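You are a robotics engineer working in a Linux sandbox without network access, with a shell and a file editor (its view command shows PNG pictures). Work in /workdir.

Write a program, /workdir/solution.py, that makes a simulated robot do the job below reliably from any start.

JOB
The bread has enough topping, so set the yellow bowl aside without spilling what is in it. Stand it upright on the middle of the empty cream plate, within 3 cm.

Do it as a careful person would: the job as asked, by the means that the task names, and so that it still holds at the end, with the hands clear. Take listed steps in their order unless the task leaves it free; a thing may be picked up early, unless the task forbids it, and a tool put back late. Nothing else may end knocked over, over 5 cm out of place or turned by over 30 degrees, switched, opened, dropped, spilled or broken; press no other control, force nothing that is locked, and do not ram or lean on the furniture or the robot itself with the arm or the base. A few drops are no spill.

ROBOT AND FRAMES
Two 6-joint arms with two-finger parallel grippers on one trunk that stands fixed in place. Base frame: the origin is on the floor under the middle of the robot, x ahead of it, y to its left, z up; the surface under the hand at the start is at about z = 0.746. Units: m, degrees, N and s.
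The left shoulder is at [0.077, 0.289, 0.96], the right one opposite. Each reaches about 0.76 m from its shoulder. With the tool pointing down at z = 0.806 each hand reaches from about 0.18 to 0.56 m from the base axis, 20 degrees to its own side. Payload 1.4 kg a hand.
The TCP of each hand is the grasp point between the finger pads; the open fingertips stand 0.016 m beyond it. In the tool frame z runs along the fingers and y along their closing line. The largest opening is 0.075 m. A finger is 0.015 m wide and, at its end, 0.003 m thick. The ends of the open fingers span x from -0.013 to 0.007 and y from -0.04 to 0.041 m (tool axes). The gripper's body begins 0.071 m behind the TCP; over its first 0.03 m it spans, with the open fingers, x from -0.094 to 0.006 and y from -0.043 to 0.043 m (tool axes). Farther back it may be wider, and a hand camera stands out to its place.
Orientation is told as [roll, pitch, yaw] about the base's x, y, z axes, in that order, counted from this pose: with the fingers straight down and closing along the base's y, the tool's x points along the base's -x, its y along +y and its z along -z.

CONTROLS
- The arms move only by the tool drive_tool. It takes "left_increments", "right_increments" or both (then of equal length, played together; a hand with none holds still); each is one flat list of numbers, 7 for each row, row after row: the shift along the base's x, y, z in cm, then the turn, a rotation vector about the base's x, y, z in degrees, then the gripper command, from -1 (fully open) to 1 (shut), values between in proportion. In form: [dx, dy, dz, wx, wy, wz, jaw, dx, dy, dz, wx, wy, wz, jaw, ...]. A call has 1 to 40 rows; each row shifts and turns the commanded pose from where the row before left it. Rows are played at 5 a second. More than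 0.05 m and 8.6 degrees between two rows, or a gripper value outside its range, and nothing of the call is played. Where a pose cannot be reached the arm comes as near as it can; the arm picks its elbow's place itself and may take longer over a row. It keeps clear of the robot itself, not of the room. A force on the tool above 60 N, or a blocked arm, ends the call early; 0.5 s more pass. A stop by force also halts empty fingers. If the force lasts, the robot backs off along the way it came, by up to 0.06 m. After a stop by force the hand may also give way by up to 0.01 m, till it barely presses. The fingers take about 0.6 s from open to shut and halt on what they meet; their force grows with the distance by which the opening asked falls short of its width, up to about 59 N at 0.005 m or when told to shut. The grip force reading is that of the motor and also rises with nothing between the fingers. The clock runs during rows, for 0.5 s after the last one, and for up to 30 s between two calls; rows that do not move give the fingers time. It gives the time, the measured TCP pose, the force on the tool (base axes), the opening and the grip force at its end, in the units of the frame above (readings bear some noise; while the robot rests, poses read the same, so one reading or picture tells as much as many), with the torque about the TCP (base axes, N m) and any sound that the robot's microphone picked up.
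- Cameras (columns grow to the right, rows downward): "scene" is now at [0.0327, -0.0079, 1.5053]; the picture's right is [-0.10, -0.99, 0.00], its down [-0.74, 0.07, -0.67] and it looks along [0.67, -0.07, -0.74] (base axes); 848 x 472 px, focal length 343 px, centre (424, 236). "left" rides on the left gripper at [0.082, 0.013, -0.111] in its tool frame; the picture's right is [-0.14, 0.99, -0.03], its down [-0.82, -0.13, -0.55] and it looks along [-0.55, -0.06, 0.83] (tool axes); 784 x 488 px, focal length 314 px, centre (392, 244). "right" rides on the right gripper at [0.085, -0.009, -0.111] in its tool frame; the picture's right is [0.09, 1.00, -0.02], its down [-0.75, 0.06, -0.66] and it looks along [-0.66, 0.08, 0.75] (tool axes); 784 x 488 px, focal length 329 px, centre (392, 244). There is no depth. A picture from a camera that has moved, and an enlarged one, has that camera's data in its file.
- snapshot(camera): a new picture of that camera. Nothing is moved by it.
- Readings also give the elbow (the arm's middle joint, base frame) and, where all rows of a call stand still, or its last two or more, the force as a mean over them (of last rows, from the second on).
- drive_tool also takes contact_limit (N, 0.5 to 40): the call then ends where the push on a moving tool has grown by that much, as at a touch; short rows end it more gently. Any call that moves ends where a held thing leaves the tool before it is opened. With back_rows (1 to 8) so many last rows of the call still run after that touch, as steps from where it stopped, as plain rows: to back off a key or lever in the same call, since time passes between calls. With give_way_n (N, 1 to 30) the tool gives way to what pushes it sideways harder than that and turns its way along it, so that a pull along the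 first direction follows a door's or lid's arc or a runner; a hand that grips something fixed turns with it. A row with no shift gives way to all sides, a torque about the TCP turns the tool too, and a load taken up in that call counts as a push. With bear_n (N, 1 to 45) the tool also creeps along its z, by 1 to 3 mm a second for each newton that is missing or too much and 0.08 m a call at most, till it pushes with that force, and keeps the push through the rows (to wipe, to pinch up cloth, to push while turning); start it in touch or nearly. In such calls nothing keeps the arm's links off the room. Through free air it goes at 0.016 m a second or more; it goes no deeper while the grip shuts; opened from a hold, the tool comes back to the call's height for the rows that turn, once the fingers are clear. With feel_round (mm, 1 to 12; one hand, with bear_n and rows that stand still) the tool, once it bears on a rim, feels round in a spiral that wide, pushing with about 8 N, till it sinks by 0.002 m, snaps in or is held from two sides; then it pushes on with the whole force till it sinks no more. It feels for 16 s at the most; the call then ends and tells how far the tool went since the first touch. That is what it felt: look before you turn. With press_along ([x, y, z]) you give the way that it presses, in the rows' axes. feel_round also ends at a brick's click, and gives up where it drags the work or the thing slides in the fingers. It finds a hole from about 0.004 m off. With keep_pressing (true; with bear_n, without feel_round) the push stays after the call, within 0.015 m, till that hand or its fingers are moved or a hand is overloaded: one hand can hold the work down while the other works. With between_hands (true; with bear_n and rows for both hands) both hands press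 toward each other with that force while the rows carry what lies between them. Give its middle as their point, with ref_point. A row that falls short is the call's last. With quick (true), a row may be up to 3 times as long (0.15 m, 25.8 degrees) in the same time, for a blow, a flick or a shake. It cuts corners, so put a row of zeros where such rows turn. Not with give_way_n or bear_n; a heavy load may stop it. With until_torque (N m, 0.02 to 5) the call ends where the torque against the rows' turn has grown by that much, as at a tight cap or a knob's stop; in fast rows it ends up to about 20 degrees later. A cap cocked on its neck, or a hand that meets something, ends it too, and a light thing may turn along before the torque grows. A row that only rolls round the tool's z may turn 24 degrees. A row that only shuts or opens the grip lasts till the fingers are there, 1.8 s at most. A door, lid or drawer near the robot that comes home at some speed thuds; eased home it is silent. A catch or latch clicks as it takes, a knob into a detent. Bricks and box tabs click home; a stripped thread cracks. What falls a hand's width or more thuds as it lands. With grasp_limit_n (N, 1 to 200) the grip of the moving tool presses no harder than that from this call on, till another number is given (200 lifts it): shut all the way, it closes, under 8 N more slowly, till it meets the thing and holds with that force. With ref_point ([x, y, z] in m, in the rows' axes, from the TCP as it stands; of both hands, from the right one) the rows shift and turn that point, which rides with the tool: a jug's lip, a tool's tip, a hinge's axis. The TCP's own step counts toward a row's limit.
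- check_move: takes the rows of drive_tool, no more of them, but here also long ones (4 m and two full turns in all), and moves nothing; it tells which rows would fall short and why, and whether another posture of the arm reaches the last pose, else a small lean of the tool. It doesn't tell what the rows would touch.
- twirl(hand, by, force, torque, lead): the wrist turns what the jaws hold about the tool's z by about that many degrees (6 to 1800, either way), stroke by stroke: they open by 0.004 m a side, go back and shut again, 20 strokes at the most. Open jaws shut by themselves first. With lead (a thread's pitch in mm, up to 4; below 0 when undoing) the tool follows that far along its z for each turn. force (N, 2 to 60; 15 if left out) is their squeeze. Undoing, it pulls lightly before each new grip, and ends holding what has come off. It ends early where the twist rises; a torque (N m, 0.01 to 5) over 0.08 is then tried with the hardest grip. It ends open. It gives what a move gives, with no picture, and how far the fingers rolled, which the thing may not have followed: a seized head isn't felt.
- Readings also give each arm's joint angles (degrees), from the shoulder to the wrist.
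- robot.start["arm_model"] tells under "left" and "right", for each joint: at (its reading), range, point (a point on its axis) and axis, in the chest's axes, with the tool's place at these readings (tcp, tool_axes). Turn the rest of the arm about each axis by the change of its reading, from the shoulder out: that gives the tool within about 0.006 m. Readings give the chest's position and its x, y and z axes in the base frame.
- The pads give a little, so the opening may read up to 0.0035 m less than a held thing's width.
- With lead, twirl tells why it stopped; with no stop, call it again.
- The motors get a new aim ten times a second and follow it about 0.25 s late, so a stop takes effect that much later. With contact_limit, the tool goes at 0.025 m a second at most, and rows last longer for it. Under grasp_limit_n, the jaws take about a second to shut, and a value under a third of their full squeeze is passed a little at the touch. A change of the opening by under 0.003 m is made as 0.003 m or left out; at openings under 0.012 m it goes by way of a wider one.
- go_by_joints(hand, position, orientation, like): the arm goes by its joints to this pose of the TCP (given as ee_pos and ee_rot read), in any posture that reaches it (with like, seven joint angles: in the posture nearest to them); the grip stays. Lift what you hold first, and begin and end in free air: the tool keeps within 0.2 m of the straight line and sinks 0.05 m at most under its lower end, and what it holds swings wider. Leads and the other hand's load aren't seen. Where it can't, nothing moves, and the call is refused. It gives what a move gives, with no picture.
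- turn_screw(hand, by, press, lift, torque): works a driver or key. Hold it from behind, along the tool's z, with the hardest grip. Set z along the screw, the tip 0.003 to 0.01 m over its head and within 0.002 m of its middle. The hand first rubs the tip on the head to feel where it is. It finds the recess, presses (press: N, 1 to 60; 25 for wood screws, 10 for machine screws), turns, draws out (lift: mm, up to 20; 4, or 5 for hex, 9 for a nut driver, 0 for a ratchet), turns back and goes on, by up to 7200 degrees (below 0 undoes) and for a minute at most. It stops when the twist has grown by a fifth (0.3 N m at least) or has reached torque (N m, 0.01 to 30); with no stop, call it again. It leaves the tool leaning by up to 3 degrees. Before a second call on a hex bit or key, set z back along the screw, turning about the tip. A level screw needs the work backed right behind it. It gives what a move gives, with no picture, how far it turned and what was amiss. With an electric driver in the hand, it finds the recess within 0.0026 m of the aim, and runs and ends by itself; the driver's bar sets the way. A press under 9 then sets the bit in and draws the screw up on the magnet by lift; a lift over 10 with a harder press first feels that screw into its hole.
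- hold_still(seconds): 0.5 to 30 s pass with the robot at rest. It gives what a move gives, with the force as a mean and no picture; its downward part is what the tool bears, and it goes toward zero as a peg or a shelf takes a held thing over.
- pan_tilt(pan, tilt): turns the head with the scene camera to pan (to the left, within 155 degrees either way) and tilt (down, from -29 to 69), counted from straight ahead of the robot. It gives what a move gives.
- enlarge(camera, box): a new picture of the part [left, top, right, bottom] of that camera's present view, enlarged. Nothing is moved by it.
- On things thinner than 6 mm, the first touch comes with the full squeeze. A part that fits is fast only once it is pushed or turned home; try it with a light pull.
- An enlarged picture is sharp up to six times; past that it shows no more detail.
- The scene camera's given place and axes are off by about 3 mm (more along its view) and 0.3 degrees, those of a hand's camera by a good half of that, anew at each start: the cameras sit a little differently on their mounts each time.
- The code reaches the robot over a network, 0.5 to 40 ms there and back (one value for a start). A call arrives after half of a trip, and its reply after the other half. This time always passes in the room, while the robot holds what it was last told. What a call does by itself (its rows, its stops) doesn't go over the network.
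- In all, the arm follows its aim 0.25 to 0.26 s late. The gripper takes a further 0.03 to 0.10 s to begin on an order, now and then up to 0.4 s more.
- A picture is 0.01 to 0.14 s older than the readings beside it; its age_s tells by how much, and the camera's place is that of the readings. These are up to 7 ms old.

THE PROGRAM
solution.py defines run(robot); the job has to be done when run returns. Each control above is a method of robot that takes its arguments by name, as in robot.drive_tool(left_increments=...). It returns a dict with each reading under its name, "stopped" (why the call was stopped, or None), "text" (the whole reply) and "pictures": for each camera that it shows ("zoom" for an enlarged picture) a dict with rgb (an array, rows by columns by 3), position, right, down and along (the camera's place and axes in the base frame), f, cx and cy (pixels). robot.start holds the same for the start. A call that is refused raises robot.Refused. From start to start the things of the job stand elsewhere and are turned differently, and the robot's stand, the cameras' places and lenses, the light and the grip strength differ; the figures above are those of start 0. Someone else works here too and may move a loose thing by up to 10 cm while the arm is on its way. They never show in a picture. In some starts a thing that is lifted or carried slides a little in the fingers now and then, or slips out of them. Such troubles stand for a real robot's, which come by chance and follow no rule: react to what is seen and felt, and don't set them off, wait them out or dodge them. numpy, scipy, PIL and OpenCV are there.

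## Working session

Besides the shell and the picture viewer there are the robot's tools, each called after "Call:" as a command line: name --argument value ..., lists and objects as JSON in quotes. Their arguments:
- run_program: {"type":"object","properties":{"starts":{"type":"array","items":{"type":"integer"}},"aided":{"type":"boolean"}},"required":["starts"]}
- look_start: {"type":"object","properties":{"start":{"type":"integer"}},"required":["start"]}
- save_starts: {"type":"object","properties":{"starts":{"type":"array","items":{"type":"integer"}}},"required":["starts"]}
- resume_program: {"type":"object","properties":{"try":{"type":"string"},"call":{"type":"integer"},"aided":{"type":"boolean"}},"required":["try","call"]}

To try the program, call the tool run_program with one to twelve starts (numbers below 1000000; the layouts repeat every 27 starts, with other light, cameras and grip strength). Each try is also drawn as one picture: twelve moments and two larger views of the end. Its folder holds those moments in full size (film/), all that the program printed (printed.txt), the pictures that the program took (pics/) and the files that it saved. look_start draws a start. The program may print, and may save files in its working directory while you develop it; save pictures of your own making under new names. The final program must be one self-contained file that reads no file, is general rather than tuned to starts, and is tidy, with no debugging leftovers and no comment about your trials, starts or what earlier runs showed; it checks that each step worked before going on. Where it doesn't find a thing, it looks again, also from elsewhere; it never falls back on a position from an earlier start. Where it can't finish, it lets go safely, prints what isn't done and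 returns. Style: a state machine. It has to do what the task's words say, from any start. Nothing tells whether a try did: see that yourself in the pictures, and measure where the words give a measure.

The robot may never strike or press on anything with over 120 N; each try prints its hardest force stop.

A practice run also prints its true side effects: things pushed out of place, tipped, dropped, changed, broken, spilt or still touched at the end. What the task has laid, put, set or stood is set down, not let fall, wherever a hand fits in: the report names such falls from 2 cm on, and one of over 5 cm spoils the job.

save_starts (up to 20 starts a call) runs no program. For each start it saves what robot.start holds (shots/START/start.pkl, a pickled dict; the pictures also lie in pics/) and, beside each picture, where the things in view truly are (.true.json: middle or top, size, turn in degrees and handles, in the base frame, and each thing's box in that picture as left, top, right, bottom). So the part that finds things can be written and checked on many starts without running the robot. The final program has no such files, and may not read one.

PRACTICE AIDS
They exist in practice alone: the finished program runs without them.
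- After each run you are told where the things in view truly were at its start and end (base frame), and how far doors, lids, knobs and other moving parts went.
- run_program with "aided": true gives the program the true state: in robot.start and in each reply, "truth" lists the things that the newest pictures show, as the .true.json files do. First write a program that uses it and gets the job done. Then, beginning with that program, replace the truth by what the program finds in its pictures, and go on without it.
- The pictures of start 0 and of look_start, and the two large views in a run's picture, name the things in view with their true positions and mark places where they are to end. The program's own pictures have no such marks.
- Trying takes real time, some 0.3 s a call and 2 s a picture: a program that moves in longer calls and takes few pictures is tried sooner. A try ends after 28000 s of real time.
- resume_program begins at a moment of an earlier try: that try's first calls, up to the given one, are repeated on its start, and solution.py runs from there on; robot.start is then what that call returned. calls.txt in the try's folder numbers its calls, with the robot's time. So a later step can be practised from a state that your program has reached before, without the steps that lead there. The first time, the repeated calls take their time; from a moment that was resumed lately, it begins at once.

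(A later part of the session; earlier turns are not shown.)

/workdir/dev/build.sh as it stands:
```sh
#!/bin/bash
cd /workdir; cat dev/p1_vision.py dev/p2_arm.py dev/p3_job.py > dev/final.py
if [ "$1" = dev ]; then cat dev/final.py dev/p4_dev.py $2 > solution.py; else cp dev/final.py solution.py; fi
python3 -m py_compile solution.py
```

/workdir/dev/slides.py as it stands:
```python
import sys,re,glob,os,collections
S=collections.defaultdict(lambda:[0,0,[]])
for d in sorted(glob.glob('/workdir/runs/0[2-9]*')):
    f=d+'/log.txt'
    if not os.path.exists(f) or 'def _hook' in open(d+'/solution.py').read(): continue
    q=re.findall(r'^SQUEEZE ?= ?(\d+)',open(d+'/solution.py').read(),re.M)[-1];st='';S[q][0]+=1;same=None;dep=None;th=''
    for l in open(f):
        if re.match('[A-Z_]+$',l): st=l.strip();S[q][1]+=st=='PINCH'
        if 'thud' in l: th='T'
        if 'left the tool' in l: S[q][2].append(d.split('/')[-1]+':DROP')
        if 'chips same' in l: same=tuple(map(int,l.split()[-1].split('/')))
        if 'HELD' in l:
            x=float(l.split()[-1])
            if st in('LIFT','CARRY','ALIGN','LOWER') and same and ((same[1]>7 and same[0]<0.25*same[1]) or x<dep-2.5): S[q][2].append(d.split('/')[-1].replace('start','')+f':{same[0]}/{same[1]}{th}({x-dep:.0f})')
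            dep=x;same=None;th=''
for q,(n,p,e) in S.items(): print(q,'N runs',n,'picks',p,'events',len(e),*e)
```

Call:
run_program --starts '[8,10,46,30,39,60,61,66,62,116,41,115]' --aided true

```text
start 8: the program ran to its end; ended at 96 s after 78 calls; force stops 0; side effects: chip bowl was pushed out of place; picture: runs/042_start8/film.png
truly, at the start (base frame, m): yellow bowl middle [0.557, -0.059, 0.777], turned 45.0 degrees; plate middle [0.561, 0.158, 0.761], turned 154.0 degrees; chocolate chip middle [0.537, -0.083, 0.762], turned 101.0 degrees; chocolate chip middle [0.544, -0.046, 0.761], turned -14.0 degrees; chocolate chip middle [0.557, -0.081, 0.761], turned 110.0 degrees; chocolate chip middle [0.558, -0.063, 0.761], turned -44.0 degrees; chocolate chip middle [0.556, -0.05, 0.761], turned 41.0 degrees; chocolate chip middle [0.568, -0.086, 0.762], turned 85.0 degrees; chocolate chip middle [0.571, -0.059, 0.761], turned 103.0 degrees; chocolate chip middle [0.581, -0.065, 0.771], turned -159.0 degrees; chocolate chip middle [0.577, -0.079, 0.761], turned -51.0 degrees; chocolate chip middle [0.572, -0.044, 0.761], turned 6.0 degrees; chocolate chip middle [0.583, -0.074, 0.765], turned 117.0 degrees; chocolate chip middle [0.58, -0.05, 0.764], turned -69.0 degrees; chocolate chip middle [0.591, -0.064, 0.774], turned 109.0 degrees; chocolate chip middle [0.59, -0.078, 0.768], turned 8.0 degrees
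truly, at the end (base frame, m): yellow bowl middle [0.561, 0.16, 0.787], turned 35.0 degrees; plate middle [0.561, 0.158, 0.761], turned 154.0 degrees; pink bowl middle [0.562, 0.672, 0.777], turned -65.0 degrees
The bowl stands 21.7 cm from the plate's middle.
The bowl has slipped out of the fingers.
A move ended early: stopped in row 4 (left hand): the held thing left the tool; the commanded pose is now the measured one
The bowl stands 21.1 cm from the plate's middle.
The bowl stands 0.5 cm from the plate's middle.
Done: the bowl stands upright on the middle of the plate, and no spill is seen.

start 10: the program ran to its end; ended at 146 s after 118 calls; force stops 0; side effects: chip bowl was pushed out of place; chip bowl was pushed out of place; picture: runs/042_start10/film.png
truly, at the start (base frame, m): yellow bowl middle [0.54, -0.081, 0.772], turned -166.0 degrees; plate middle [0.677, 0.199, 0.756], turned -104.0 degrees; chocolate chip middle [0.513, -0.059, 0.769], turned -101.0 degrees; chocolate chip middle [0.522, -0.063, 0.766], turned -10.0 degrees; chocolate chip middle [0.544, -0.052, 0.757], turned -126.0 degrees; chocolate chip middle [0.551, -0.061, 0.757], turned -101.0 degrees; chocolate chip middle [0.536, -0.089, 0.756], turned -170.0 degrees; chocolate chip middle [0.569, -0.07, 0.757], turned -109.0 degrees; chocolate chip middle [0.545, -0.099, 0.756], turned 135.0 degrees
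truly, at the end (base frame, m): yellow bowl middle [0.683, 0.206, 0.782], turned 17.0 degrees; plate middle [0.677, 0.199, 0.756], turned -104.0 degrees
The bowl stands 31.1 cm from the plate's middle.
The bowl stands 30.5 cm from the plate's middle.
A move ended early: stopped in row 14 (left hand): the held thing left the tool; the commanded pose is now the measured one
The bowl has slipped out of the fingers.
The bowl stands 22.8 cm from the plate's middle.
The bowl stands 1.1 cm from the plate's middle.
Done: the bowl stands upright on the middle of the plate, and no spill is seen.

start 46: the program ran to its end; ended at 141 s after 119 calls; force stops 0; side effects: chip bowl was pushed out of place; picture: runs/042_start46/film.png
truly, at the start (base frame, m): yellow bowl middle [0.615, -0.142, 0.775], turned 35.0 degrees; plate middle [0.535, 0.166, 0.759], turned -39.0 degrees; chocolate chip middle [0.612, -0.164, 0.76], turned 100.0 degrees; chocolate chip middle [0.616, -0.146, 0.759], turned -54.0 degrees; chocolate chip middle [0.617, -0.133, 0.759], turned 31.0 degrees; chocolate chip middle [0.622, -0.17, 0.76], turned 74.0 degrees; chocolate chip middle [0.63, -0.144, 0.759], turned 93.0 degrees; chocolate chip middle [0.632, -0.165, 0.76], turned -61.0 degrees; chocolate chip middle [0.638, -0.153, 0.769], turned -169.0 degrees; chocolate chip middle [0.639, -0.161, 0.764], turned 106.0 degrees; chocolate chip middle [0.633, -0.13, 0.759], turned -4.0 degrees; chocolate chip middle [0.636, -0.149, 0.759], turned -5.0 degrees; chocolate chip middle [0.64, -0.137, 0.762], turned -80.0 degrees; chocolate chip middle [0.648, -0.153, 0.773], turned 99.0 degrees; chocolate chip middle [0.645, -0.167, 0.767], turned -2.0 degrees; chocolate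 chip middle [0.646, -0.13, 0.76], turned 103.0 degrees
truly, at the end (base frame, m): yellow bowl middle [0.537, 0.168, 0.785], turned 62.0 degrees; plate middle [0.535, 0.166, 0.759], turned -39.0 degrees; chocolate chip middle [0.512, 0.177, 0.769], turned 91.0 degrees; chocolate chip middle [0.533, 0.196, 0.77], turned -123.0 degrees; chocolate chip middle [0.524, 0.179, 0.77], turned 4.0 degrees; chocolate chip middle [0.544, 0.194, 0.77], turned 57.0 degrees; chocolate chip middle [0.555, 0.197, 0.771], turned 172.0 degrees
The bowl stands 31.5 cm from the plate's middle.
The bowl has slipped out of the fingers.
A move ended early: stopped in row 1 (right hand): the held thing left the tool; the commanded pose is now the measured one
The bowl stands 32.0 cm from the plate's middle.
The bowl stands 21.5 cm from the plate's middle.
The bowl stands 0.3 cm from the plate's middle.
Done: the bowl stands upright on the middle of the plate, and no spill is seen.

start 30: the program ran to its end; ended at 108 s after 93 calls; force stops 0; side effects: none; picture: runs/042_start30/film.png
truly, at the start (base frame, m): yellow bowl middle [0.564, -0.134, 0.777], turned -151.0 degrees; plate middle [0.622, 0.206, 0.761], turned -67.0 degrees; chocolate chip middle [0.56, -0.105, 0.762], turned -111.0 degrees; chocolate chip middle [0.569, -0.112, 0.762], turned -86.0 degrees; chocolate chip middle [0.589, -0.116, 0.762], turned -94.0 degrees
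truly, at the end (base frame, m): yellow bowl middle [0.632, 0.199, 0.787], turned 85.0 degrees; plate middle [0.622, 0.206, 0.761], turned -67.0 degrees
The bowl stands 34.4 cm from the plate's middle.
The bowl stands 28.9 cm from the plate's middle.
The bowl stands 1.4 cm from the plate's middle.
Done: the bowl stands upright on the middle of the plate, and no spill is seen.

start 39: the program ran to its end; ended at 99 s after 89 calls; force stops 0; side effects: none; picture: runs/042_start39/film.png
truly, at the start (base frame, m): yellow bowl middle [0.507, -0.279, 0.785], turned 9.0 degrees; plate middle [0.532, 0.157, 0.769], turned 163.0 degrees; chocolate chip middle [0.5, -0.307, 0.77], turned 48.0 degrees; chocolate chip middle [0.512, -0.307, 0.769], turned -87.0 degrees; chocolate chip middle [0.523, -0.315, 0.776], turned -28.0 degrees; chocolate chip middle [0.519, -0.307, 0.773], turned 80.0 degrees; chocolate chip middle [0.523, -0.299, 0.779], turned 165.0 degrees; chocolate chip middle [0.532, -0.303, 0.782], turned 73.0 degrees; chocolate chip middle [0.519, -0.287, 0.769], turned 67.0 degrees; chocolate chip middle [0.535, -0.295, 0.769], turned -71.0 degrees; chocolate chip middle [0.531, -0.286, 0.772], turned -106.0 degrees; chocolate chip middle [0.528, -0.276, 0.769], turned -30.0 degrees; chocolate chip middle [0.54, -0.282, 0.77], turned 77.0 degrees
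truly, at the end (base frame, m): yellow bowl middle [0.538, 0.155, 0.795], turned 67.0 degrees; plate middle [0.539, 0.155, 0.769], turned 163.0 degrees; pink bowl middle [0.613, 0.575, 0.785], turned -65.0 degrees; chocolate chip middle [0.539, 0.186, 0.781], turned 50.0 degrees; chocolate chip middle [0.527, 0.169, 0.78], turned 2.0 degrees
The bowl stands 43.4 cm from the plate's middle.
The bowl stands 25.7 cm from the plate's middle.
The bowl stands 0.1 cm from the plate's middle.
Done: the bowl stands upright on the middle of the plate, and no spill is seen.

start 60: the program ran to its end; ended at 69 s after 58 calls; force stops 0; side effects: none; picture: runs/042_start60/film.png
truly, at the start (base frame, m): yellow bowl middle [0.535, -0.277, 0.772], turned 151.0 degrees; plate middle [0.599, 0.022, 0.757], turned -177.0 degrees; chocolate chip middle [0.526, -0.292, 0.757], turned 92.0 degrees; chocolate chip middle [0.545, -0.293, 0.756], turned 151.0 degrees
truly, at the end (base frame, m): yellow bowl middle [0.606, 0.023, 0.782], turned 87.0 degrees; plate middle [0.599, 0.022, 0.757], turned -177.0 degrees
The bowl stands 30.5 cm from the plate's middle.
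The bowl stands 1.3 cm from the plate's middle.
Done: the bowl stands upright on the middle of the plate, and no spill is seen.

start 61: the program ran to its end; ended at 116 s after 91 calls; force stops 0; side effects: none; picture: runs/042_start61/film.png
truly, at the start (base frame, m): yellow bowl middle [0.524, -0.278, 0.773], turned -135.0 degrees; plate middle [0.638, 0.091, 0.758], turned 76.0 degrees; chocolate chip middle [0.537, -0.29, 0.758], turned 166.0 degrees
truly, at the end (base frame, m): yellow bowl middle [0.641, 0.089, 0.784], turned 75.0 degrees; plate middle [0.638, 0.091, 0.758], turned 76.0 degrees; pink bowl middle [0.608, 0.584, 0.773], turned -76.0 degrees
The bowl stands 38.6 cm from the plate's middle.
The bowl stands 26.6 cm from the plate's middle.
The bowl stands 0.7 cm from the plate's middle.
Done: the bowl stands upright on the middle of the plate, and no spill is seen.

start 66: the program ran to its end; ended at 168 s after 137 calls; force stops 0; side effects: chip bowl was pushed out of place; chip bowl was pushed out of place; picture: runs/042_start66/film.png
truly, at the start (base frame, m): yellow bowl middle [0.507, -0.279, 0.785], turned 9.0 degrees; plate middle [0.532, 0.157, 0.769], turned 163.0 degrees; chocolate chip middle [0.477, -0.287, 0.77], turned 65.0 degrees; chocolate chip middle [0.489, -0.272, 0.769], turned 9.0 degrees; chocolate chip middle [0.504, -0.261, 0.769], turned -51.0 degrees; chocolate chip middle [0.494, -0.298, 0.769], turned 74.0 degrees; chocolate chip middle [0.506, -0.283, 0.769], turned -80.0 degrees; chocolate chip middle [0.5, -0.307, 0.77], turned 48.0 degrees; chocolate chip middle [0.512, -0.272, 0.769], turned 5.0 degrees; chocolate chip middle [0.523, -0.299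, 0.779], turned 165.0 degrees; chocolate chip middle [0.519, -0.287, 0.769], turned 67.0 degrees; chocolate chip middle [0.512, -0.307, 0.769], turned -87.0 degrees; chocolate chip middle [0.519, -0.307, 0.773], turned 80.0 degrees; chocolate chip middle [0.532, -0.303, 0.782], turned 73.0 degrees; chocolate chip middle [0.523, -0.315, 0.776], turned -28.0 degrees; chocolate chip middle [0.523, -0.295, 0.769], turned -32.0 degrees
truly, at the end (base frame, m): yellow bowl middle [0.532, 0.154, 0.795], turned 98.0 degrees; plate middle [0.531, 0.152, 0.769], turned 171.0 degrees; pink bowl middle [0.613, 0.575, 0.785], turned -65.0 degrees; chocolate chip middle [0.532, 0.183, 0.78], turned -112.0 degrees; chocolate chip middle [0.514, 0.164, 0.78], turned 63.0 degrees; chocolate chip middle [0.527, 0.171, 0.779], turned 2.0 degrees; chocolate chip middle [0.535, 0.174, 0.779], turned 89.0 degrees; chocolate chip middle [0.544, 0.18, 0.779], turned 122.0 degrees
The bowl stands 43.6 cm from the plate's middle.
The bowl stands 25.6 cm from the plate's middle.
A move ended early: stopped in row 9 (left hand): the held thing left the tool; the commanded pose is now the measured one
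The bowl has slipped out of the fingers.
The bowl stands 13.3 cm from the plate's middle.
A move ended early: stopped in row 8 (left hand): the held thing left the tool; the commanded pose is now the measured one
The bowl has slipped out of the fingers.
The bowl stands 2.6 cm from the plate's middle.
The bowl stands 0.4 cm from the plate's middle.
Not fully done: the bowl is in place, but 3 chip(s) seem spilled.

start 62: the program ran to its end; ended at 60 s after 55 calls; force stops 0; side effects: none; picture: runs/042_start62/film.png
truly, at the start (base frame, m): yellow bowl middle [0.557, -0.059, 0.777], turned 45.0 degrees; plate middle [0.561, 0.158, 0.761], turned 154.0 degrees; chocolate chip middle [0.572, -0.044, 0.761], turned 6.0 degrees; chocolate chip middle [0.537, -0.083, 0.762], turned 101.0 degrees; chocolate chip middle [0.571, -0.059, 0.761], turned 103.0 degrees
truly, at the end (base frame, m): yellow bowl middle [0.567, 0.156, 0.787], turned 56.0 degrees; plate middle [0.561, 0.158, 0.761], turned 154.0 degrees; pink bowl middle [0.562, 0.672, 0.777], turned -65.0 degrees
The bowl stands 21.7 cm from the plate's middle.
The bowl stands 1.0 cm from the plate's middle.
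Done: the bowl stands upright on the middle of the plate, and no spill is seen.

start 116: the program ran to its end; ended at 55 s after 51 calls; force stops 0; side effects: none; picture: runs/042_start116/film.png
truly, at the start (base frame, m): yellow bowl middle [0.557, -0.059, 0.777], turned 45.0 degrees; plate middle [0.561, 0.158, 0.761], turned 154.0 degrees; chocolate chip middle [0.572, -0.044, 0.761], turned 6.0 degrees; chocolate chip middle [0.558, -0.063, 0.761], turned -44.0 degrees; chocolate chip middle [0.585, -0.042, 0.762], turned 114.0 degrees; chocolate chip middle [0.58, -0.05, 0.764], turned -69.0 degrees; chocolate chip middle [0.537, -0.083, 0.762], turned 101.0 degrees; chocolate chip middle [0.557, -0.081, 0.761], turned 110.0 degrees; chocolate chip middle [0.568, -0.086, 0.762], turned 85.0 degrees
truly, at the end (base frame, m): yellow bowl middle [0.561, 0.164, 0.787], turned 57.0 degrees; plate middle [0.561, 0.158, 0.761], turned 154.0 degrees; pink bowl middle [0.562, 0.672, 0.777], turned -65.0 degrees
The bowl stands 21.7 cm from the plate's middle.
The bowl stands 0.6 cm from the plate's middle.
Done: the bowl stands upright on the middle of the plate, and no spill is seen.

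start 41: the program ran to its end; ended at 98 s after 79 calls; force stops 0; side effects: chip bowl was pushed out of place; picture: runs/042_start41/film.png
truly, at the start (base frame, m): yellow bowl middle [0.568, -0.051, 0.778], turned -9.0 degrees; plate middle [0.497, 0.227, 0.763], turned -144.0 degrees; chocolate chip middle [0.566, -0.055, 0.763], turned -97.0 degrees; chocolate chip middle [0.577, -0.063, 0.763], turned 49.0 degrees; chocolate chip middle [0.589, -0.055, 0.763], turned -47.0 degrees; chocolate chip middle [0.553, -0.076, 0.764], turned 31.0 degrees; chocolate chip middle [0.715, 0.054, 0.78], turned -164.0 degrees; chocolate chip middle [0.589, -0.065, 0.766], turned -123.0 degrees
truly, at the end (base frame, m): yellow bowl middle [0.502, 0.219, 0.789], turned 45.0 degrees; plate middle [0.5, 0.227, 0.763], turned -144.0 degrees; chocolate chip middle [0.506, 0.225, 0.773], turned -73.0 degrees; chocolate chip middle [0.524, 0.231, 0.774], turned 30.0 degrees; chocolate chip middle [0.517, 0.218, 0.773], turned 38.0 degrees; chocolate chip middle [0.525, 0.22, 0.775], turned 91.0 degrees; chocolate chip middle [0.501, 0.194, 0.774], turned 13.0 degrees; chocolate chip middle [0.534, 0.226, 0.774], turned 41.0 degrees; chocolate chip middle [0.508, 0.199, 0.773], turned 100.0 degrees; chocolate chip middle [0.519, 0.207, 0.773], turned 6.0 degrees; chocolate chip middle [0.533, 0.217, 0.774], turned -58.0 degrees; chocolate chip middle [0.541, 0.222, 0.778], turned -82.0 degrees; chocolate chip middle [0.528, 0.208, 0.773], turned 4.0 degrees; chocolate chip middle [0.51, 0.188, 0.775], turned 88.0 degrees; chocolate chip middle [0.538, 0.212, 0.779], turned 0.0 degrees; chocolate chip middle [0.52, 0.196, 0.774], turned -4.0 degrees
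The bowl stands 28.6 cm from the plate's middle.
The bowl has slipped out of the fingers.
A move ended early: stopped in row 4 (left hand): the held thing left the tool; the commanded pose is now the measured one
The bowl stands 30.1 cm from the plate's middle.
The bowl stands 0.7 cm from the plate's middle.
Done: the bowl stands upright on the middle of the plate, and no spill is seen.

start 115: the program ran to its end; ended at 113 s after 91 calls; force stops 0; side effects: none; picture: runs/042_start115/film.png
truly, at the start (base frame, m): yellow bowl middle [0.524, -0.278, 0.773], turned -135.0 degrees; plate middle [0.638, 0.091, 0.758], turned 76.0 degrees; chocolate chip middle [0.537, -0.29, 0.758], turned 166.0 degrees; chocolate chip middle [0.512, -0.251, 0.758], turned -95.0 degrees; chocolate chip middle [0.523, -0.255, 0.758], turned -70.0 degrees
truly, at the end (base frame, m): yellow bowl middle [0.64, 0.087, 0.784], turned 77.0 degrees; plate middle [0.638, 0.091, 0.758], turned 76.0 degrees; pink bowl middle [0.608, 0.584, 0.773], turned -76.0 degrees
The bowl stands 38.5 cm from the plate's middle.
The bowl stands 26.9 cm from the plate's middle.
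The bowl stands 0.6 cm from the plate's middle.
Done: the bowl stands upright on the middle of the plate, and no spill is seen.
```

```bash
cd /workdir && dev/build.sh; python3 dev/brief.py '042*' | cut -c1-260; python3 dev/slides.py | tail -1
```

```text
042_start10
   r(1,90,22)>0F sk1.4,0.9,-0.4 PIN z772t1!3/9d18 z799t2d19 z804t2d19 LOW z788t2d18 td9:[6,6,12] WIT z772t0
   l(1,90,22)>22T sk-1.8,-2.7,0.2 PIN z772t2!5/12d18 z799t3d19 REC WIT z772t0!0/14
   l(1,90,28)>28T sk-1.7,-2.7,0.1 PIN z772t1!5/11d17 z802t2d18 z812t4d18 z822t3d18 ALI z821t3 LOW z801t3d18 td8:[2,-1,12] WIT z782t0
042_start115
   r(1,120,15)>0F sk1.,0.5,-0.2 PIN z774t2!5/14d19 z801t2d19 z805t3d19 z806t3d19 LOW z785t2d19 td7:[7,5,10] WIT z773t0
   l(1,90,22)>22T sk-0.4,-1.,-0. PIN z774t2!5/10d18 z804t2d20 z815t3d17 z829t2d17 ALI z829t2 LOW z806t2d17 td9:[2,-3,10] WIT z784t0
042_start116
   l(1,15,15)>15T sk2.6,2.6,-0.1 PIN z778t3!5/14d19 z802t4d20 z812t2d20 z815t2d20 ALI z815t2 LOW z801t0d19 td8:[5,-3,12] WIT z787t0
042_start30
   r(1,105,28)>0F sk-0.4,1.7,0.6 PIN z777t1d18 z806t2d18 z817t2d18 LOW z793t2d17 td9:[6,4,12] WIT z777t0
   l(1,75,22)>22T sk-1.2,3.,1.1 PIN z777t2!5/11d17 z805t3d18 z805t3d18 z820t3d18 z825t3d17 ALI z825t3 LOW z803t3d17 td8:[5,-2,12] WIT z787t0
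042_start39
   r(-1,30,15)>30F sk1.,-0.8,-0.1 PIN z785t0d18 z810t4!1/14d17 z816t1d16 z819t1d16 LOW z796t0d16 td8:[9,6,12] WIT z785t0
   l(1,15,15)>15T sk-0.3,0.5,0.2 PIN z785t0d17 z814t3d18 z826t1d18 z827t1d18 ALI z827t1 LOW z809t1d18 td8:[6,-4,11] WIT z795t0
042_start41
   l(-1,30,22)>22T sk-0.5,0.6,0.1 PIN z779t2!3/10d18d18 REC WIT z779t1!3/14 REC WIT
   l(-1,30,22)>22T sk-0.5,0.4,0.1 PIN z779t1d22 z807t4!0/12d22 z808t2d22 z823t1d22 z826t1d22 ALI z826t1 LOW z806t0!6/14d21 td9:[8,-2,11] WIT z789t0
042_start46
   r(-1,15,15)>30F sk2.,0.1,-0.5 PIN z777t5!5/14d18d18 REC WIT z777t4!1/14 REC WIT z775t0
   r(-1,15,15)>30F sk2.1,0.2,-0.6 PIN z776t2d19 z800t8!7/14d20 z803t2d19 z807t2d20 LOW z788t1d19 td8:[4,1,12] WIT z775t0
   l(1,15,15)>15T sk1.5,0.8,-0.2 PIN z775t1d17 z803t6d19 z815t1d19 z815t1d19 ALI z815t1 LOW z799t1d18 td8:[4,-3,12] WIT z785t0
042_start60
   r(1,105,22)>22T sk-1.1,-0.4,0.4 PIN z773t2!2/11d17 z804t2d19 z801t2d18 z821t1d18 z820t1d18 ALI z820t1 LOW z790t2!8/14d17 td7:[3,0,12] WIT z782t0
042_start61
   r(1,120,15)>0F sk1.,0.3,-0.2 PIN z774t3!4/9d21 z804t2d22 z804t3d21 z805t3d21 LOW z786t2d20 td7:[7,4,10] WIT z773t0
   l(1,90,22)>22T sk-0.4,-1.3,-0.1 PIN z774t3d19 z803t2d20 z818t2d20 z828t2d20 ALI z828t2 LOW z806t2d20 td9:[1,-2,10] WIT z784t0
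042_start62
   l(1,15,15)>15T sk2.6,2.7,-0.1 PIN z778t3!5/14d14 z810t2d15 z812t2d13 z815t1d13 ALI z815t1 LOW z801t0d12 td8:[4,-1,11] WIT z787t0
042_start66
   r(-1,30,15)>30F sk1.,-0.4,-0.2 PIN z785t1!8/14d17 z810t6d18 z816t2d18 z822t1d18 LOW z797t0d18 td8:[10,5,11] WIT z785t0
   l(1,15,15)>15T sk-0.4,0.9,0.3 PIN z785t0d16 z812t7d18 REC WIT z785t0!0/14
   l(-1,15,15)>15T sk1.,-0.1,0.1 PIN z786t4d18 z823t2d17 REC WIT z795t1!1/14
   l(-1,90,15)>15T sk-0.9,0.2,0.6 PIN z796t3d18 z822t2d19 z827t1d19 ALI z827t1 LOW z810t1d19 td8:[3,2,12] WIT z795t0
042_start8
   l(1,30,15)>15T sk1.9,3.4,0.2 PIN z777t1d22d22 REC WIT z777t0!2/14 REC WIT
   l(1,30,15)>15T sk2.1,3.3,0.2 PIN z777t1d16 z802t3d17 z813t2d15 z816t2d12 ALI z816t2 LOW z803t1d12 td8:[5,-1,10] WIT z787t0
11 N runs 12 picks 25 events 10 042_start10:DROP 042_115:10/10(-3) 042_39:1/14(-1) 042_start41:DROP 042_41:0/12(0) 042_start46:DROP 042_start66:DROP 042_start66:DROP 042_start8:DROP 042_8:14/14(-3)
```

```bash
cd /workdir && cat dev/build.sh && wc -l dev/p*.py solution.py && cat dev/p2_arm.py
```

```text
#!/bin/bash
cd /workdir; cat dev/p1_vision.py dev/p2_arm.py dev/p3_job.py > dev/final.py
if [ "$1" = dev ]; then cat dev/final.py dev/p4_dev.py $2 > solution.py; else cp dev/final.py solution.py; fi
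python3 -m py_compile solution.py
   336 dev/p1_vision.py
   196 dev/p2_arm.py
   468 dev/p3_job.py
    65 dev/p4_dev.py
    26 dev/prof.py
    34 dev/prof2.py
  1000 solution.py
  2125 total


class Clearance:
    """How far each place on the table is from anything that the head camera sees on it."""

    STEP, HALF = 0.005, 0.6

    def __init__(self, view, middle, ignore):
        self.grid = level_grid(middle, self.HALF, self.STEP)
        pixels = view.project(self.grid)
        top = view.sample(view.log_rgb, pixels)
        busy = cv2.morphologyEx(top, cv2.MORPH_GRADIENT, np.ones((3, 3), np.uint8)).max(axis=2) > 0.3
        busy &= cv2.erode(view.shows(pixels).astype(np.uint8), np.ones((5, 5), np.uint8)) > 0
        for dish in ignore:
            busy &= np.linalg.norm((self.grid - dish.rim)[..., :2], axis=2) > PLATE_RADIUS + 0.03
        self.distance = cv2.distanceTransform((~busy).astype(np.uint8), cv2.DIST_L2, 5) * self.STEP

    def at(self, point):
        index = np.clip((point - self.grid[0, 0])[:2] / self.STEP, 0, len(self.grid) - 1)
        return float(self.distance[tuple(index.round().astype(int))])

    def route(self, start, end):
        """Corners of a way from start to end, bent toward the robot if things stand between."""
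        wanted = min(BOWL_RADIUS, self.at(start), self.at(end)) - 0.01
        routes = [[end]] + [[(start + end) / 2 - [bend, 0, 0], end] for bend in (0.05, 0.10, 0.16)]

        def room(corners):
            legs = zip([start] + corners, corners)
            return min(wanted, *(self.at(p) for a, b in legs for p in np.linspace(a, b, 30)))

        return max(routes, key=room)


# ---------------------------------------------------------------- moving

FINGERS_DOWN = np.diag([-1.0, 1.0, -1.0])
FULL_OPENING = 0.075
FINGERTIP = 0.016  # beyond the TCP
SQUEEZE = 30  # N
ROW_TIME = 0.2  # s
ROW_LIMITS = np.repeat([5.0, 8.5], 3)  # cm and degrees
TURN_RATE = 22  # degrees a second
FAST, CARRYING, SLOW = 0.13, 0.08, 0.04  # metres a second
SHARED = np.array([0.49, 0.0, 0.0])  # the middle of the area that both arms reach
PARK = {"left": np.array([0.25, 0.46, 0.98]), "right": np.array([0.25, -0.48, 0.98])}
LOOKOUT = {"left": np.array([0.32, 0.12, 1.0]), "right": np.array([0.32, -0.12, 1.0])}

# Sections of a finger in tool axes, (z, range of x, thickness), and the corners of the body.
FINGER = [(0.017, (-0.008, 0.005), 0.003), (-0.071, (-0.094, 0.006), 0.026)]
GRIPPER_BODY = list(product((-0.094, 0.006), (-0.045, 0.045), (-0.071, -0.15)))


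class Interrupted(Exception):
    """A move ended early."""


class Linkage:
    """An arm's kinematics, to judge what it can reach."""

    def __init__(self, start, side):
        model = start["arm_model"][side]
        moving = [i for i, (low, high) in enumerate(model["range"]) if high > low]
        chest, chest_axes = np.array(start["chest position"]), np.array(start["chest axes"])
        self.home = np.radians(model["at"])[moving]
        self.limits = np.radians(model["range"])[moving].T
        self.points = np.array(model["point"])[moving] @ chest_axes + chest
        self.axes = np.array([unit(a) for a in np.array(model["axis"])[moving] @ chest_axes])
        self.tcp = np.array(model["tcp"]) @ chest_axes + chest
        self.tool = Rotation.from_matrix((np.array(model["tool_axes"]) @ chest_axes).T).as_matrix()
        self.base = self.points[0]
        self.span = np.linalg.norm(np.diff(self.points[1:4], axis=0), axis=1).sum()

    def forward(self, joints):
        rotation, shift, points, axes = np.eye(3), np.zeros(3), [], []
        turns = Rotation.from_rotvec(self.axes * (joints - self.home)[:, None]).as_matrix()
        for point, axis, joint_turn in zip(self.points, self.axes, turns):
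            points.append(rotation @ point + shift)
            axes.append(rotation @ axis)
            shift = shift + rotation @ (point - joint_turn @ point)
            rotation = rotation @ joint_turn
        return rotation @ self.tcp + shift, rotation @ self.tool, np.array(points), np.array(axes)

    def reaches(self, position, rotation):
        """Whether the pose is reached with some travel to spare in each joint and in the stretch."""
        spare = np.radians(4)
        joints = self.home
        for _ in range(40):
            tcp, tool, points, axes = self.forward(joints)
            miss = np.append(position - tcp, 0.2 * np.radians(turn_between(tool, rotation)))
            if np.linalg.norm(miss) < 5e-4:
                return np.linalg.norm(points[3] - points[1]) < self.span - 0.010
            jacobian = np.vstack([np.cross(axes, tcp - points).T, 0.2 * axes.T])
            step = jacobian.T @ np.linalg.solve(jacobian @ jacobian.T + 1e-4 * np.eye(6), miss)
            joints = np.clip(joints + capped(step, 0.5), self.limits[0] + spare, self.limits[1] - spare)
        return False

    def bearing(self, point):
        return np.degrees(np.arctan2(point[1] - self.base[1], point[0] - self.base[0]))


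class Hand:
    """One arm with its gripper and camera. Its rotations are true ones: as read, times `skew`."""

    def __init__(self, robot, side):
        self.robot, self.side = robot, side
        self.linkage = Linkage(robot.start, side)
        self.skew = np.eye(3)
        self.read(robot.start)
        self.aim, self.aim_rotation = self.position, self.read_rotation
        self.opening = FULL_OPENING

    def read(self, reply):
        self.position = np.array(reply[self.side + "_ee_pos"])
        angles = reply[self.side + "_ee_rot"]
        self.read_rotation = Rotation.from_euler("xyz", angles, degrees=True).as_matrix() @ FINGERS_DOWN
        self.gap = reply[self.side + "_finger_gap"]

    @property
    def rotation(self):
        return self.read_rotation @ self.skew

    def play(self, steps):
        jaw = 1 - 2 * self.opening / FULL_OPENING
        for first in range(0, len(steps), 40):
            batch = steps[first:first + 40]
            rows = [float(value) for step in batch for value in (*step, jaw)]
            reply = self.robot.drive_tool(**{self.side + "_increments": rows}, grasp_limit_n=SQUEEZE)
            self.read(reply)
            if reply["stopped"]:
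                self.aim, self.aim_rotation = self.position, self.read_rotation
                raise Interrupted(reply["stopped"])
            for step in batch:
                self.aim = self.aim + step[:3] / 100
                self.aim_rotation = turn(step[3:]) @ self.aim_rotation

    def glide(self, position, rotation=None, speed=SLOW, rest=1):
        """Ease the commanded pose along a straight line; the tool turns as seen from the arm."""
        end_rotation = self.aim_rotation if rotation is None else rotation @ self.skew.T
        local = turn(-self.linkage.bearing(self.aim) * UP) @ self.aim_rotation
        twist = turn_between(local, turn(-self.linkage.bearing(position) * UP) @ end_rotation)
        sweep = abs(self.linkage.bearing(position) - self.linkage.bearing(self.aim))
        seconds = max(np.linalg.norm(position - self.aim) / speed,
                      (np.linalg.norm(twist) + sweep) / TURN_RATE)
        count = int(np.clip(np.ceil(seconds / ROW_TIME), 1, 36))
        last_point, last_tool, steps = self.aim, self.aim_rotation, []
        for t in np.linspace(0, 1, count + 1)[1:]:
            share = t * t * (3 - 2 * t)
            point = self.aim + share * (position - self.aim)
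            tool = turn(self.linkage.bearing(point) * UP) @ turn(share * twist) @ local
            step = np.append(100 * (point - last_point), turn_between(last_tool, tool))
            parts = 1 + int(np.linalg.norm(step / ROW_LIMITS))
            steps += [step / parts] * parts
            last_point, last_tool = point, tool
        self.play(steps + [np.zeros(6)] * rest)

    def trim(self, position, tolerance):
        """Make up for what friction leaves the tool short of a position."""
        for _ in range(3):
            miss = position - self.position
            if np.linalg.norm(miss) > tolerance:
                self.glide(position + capped(self.aim + 0.8 * miss - position, 0.025))

    def set_opening(self, opening, rows=4):
        self.opening = opening
        self.play([np.zeros(6)] * rows)

    def reaches(self, position, rotation):
        return self.linkage.reaches(position, rotation @ self.skew.T)

    def lean_to_reach(self, position, rotation, pivot, rises=(0.0,)):
        """The pose leaned outward about a pivot by the least angle that brings it within reach.

        Returns position, rotation and angle, or None.
        """
        sideways = np.cross(unit(flat(pivot - self.linkage.base)), UP)
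        for angle in (0, 2, 4, 7, 11, 16, 22):
            lean = turn(angle * sideways)
            leaned = pivot + lean @ (position - pivot)
            if all(self.reaches(leaned + rise * UP, lean @ rotation) for rise in rises):
                return leaned, lean @ rotation, angle
        return None

    def look(self):
        """A picture from this hand, with the gripper masked out."""
        view = View(self.robot.snapshot(camera=self.side)["pictures"][self.side], self.side)
        correction = self.rotation @ self.read_rotation.T
        view.origin = self.position + correction @ (view.origin - self.position)
        view.axes = view.axes @ correction.T
        finger = [(x, y + self.gap / 2, z) for z, xs, thick in FINGER for x in xs for y in (0, thick)]
        for part in (finger, np.multiply(finger, (1, -1, 1)), GRIPPER_BODY):
            view.hide(view.project(self.position + np.array(part) @ self.rotation.T), 7)
        return view

    def park(self):
        if np.linalg.norm(self.position - PARK[self.side]) > 0.04:
            self.glide(PARK[self.side], FINGERS_DOWN, FAST, rest=0)
```

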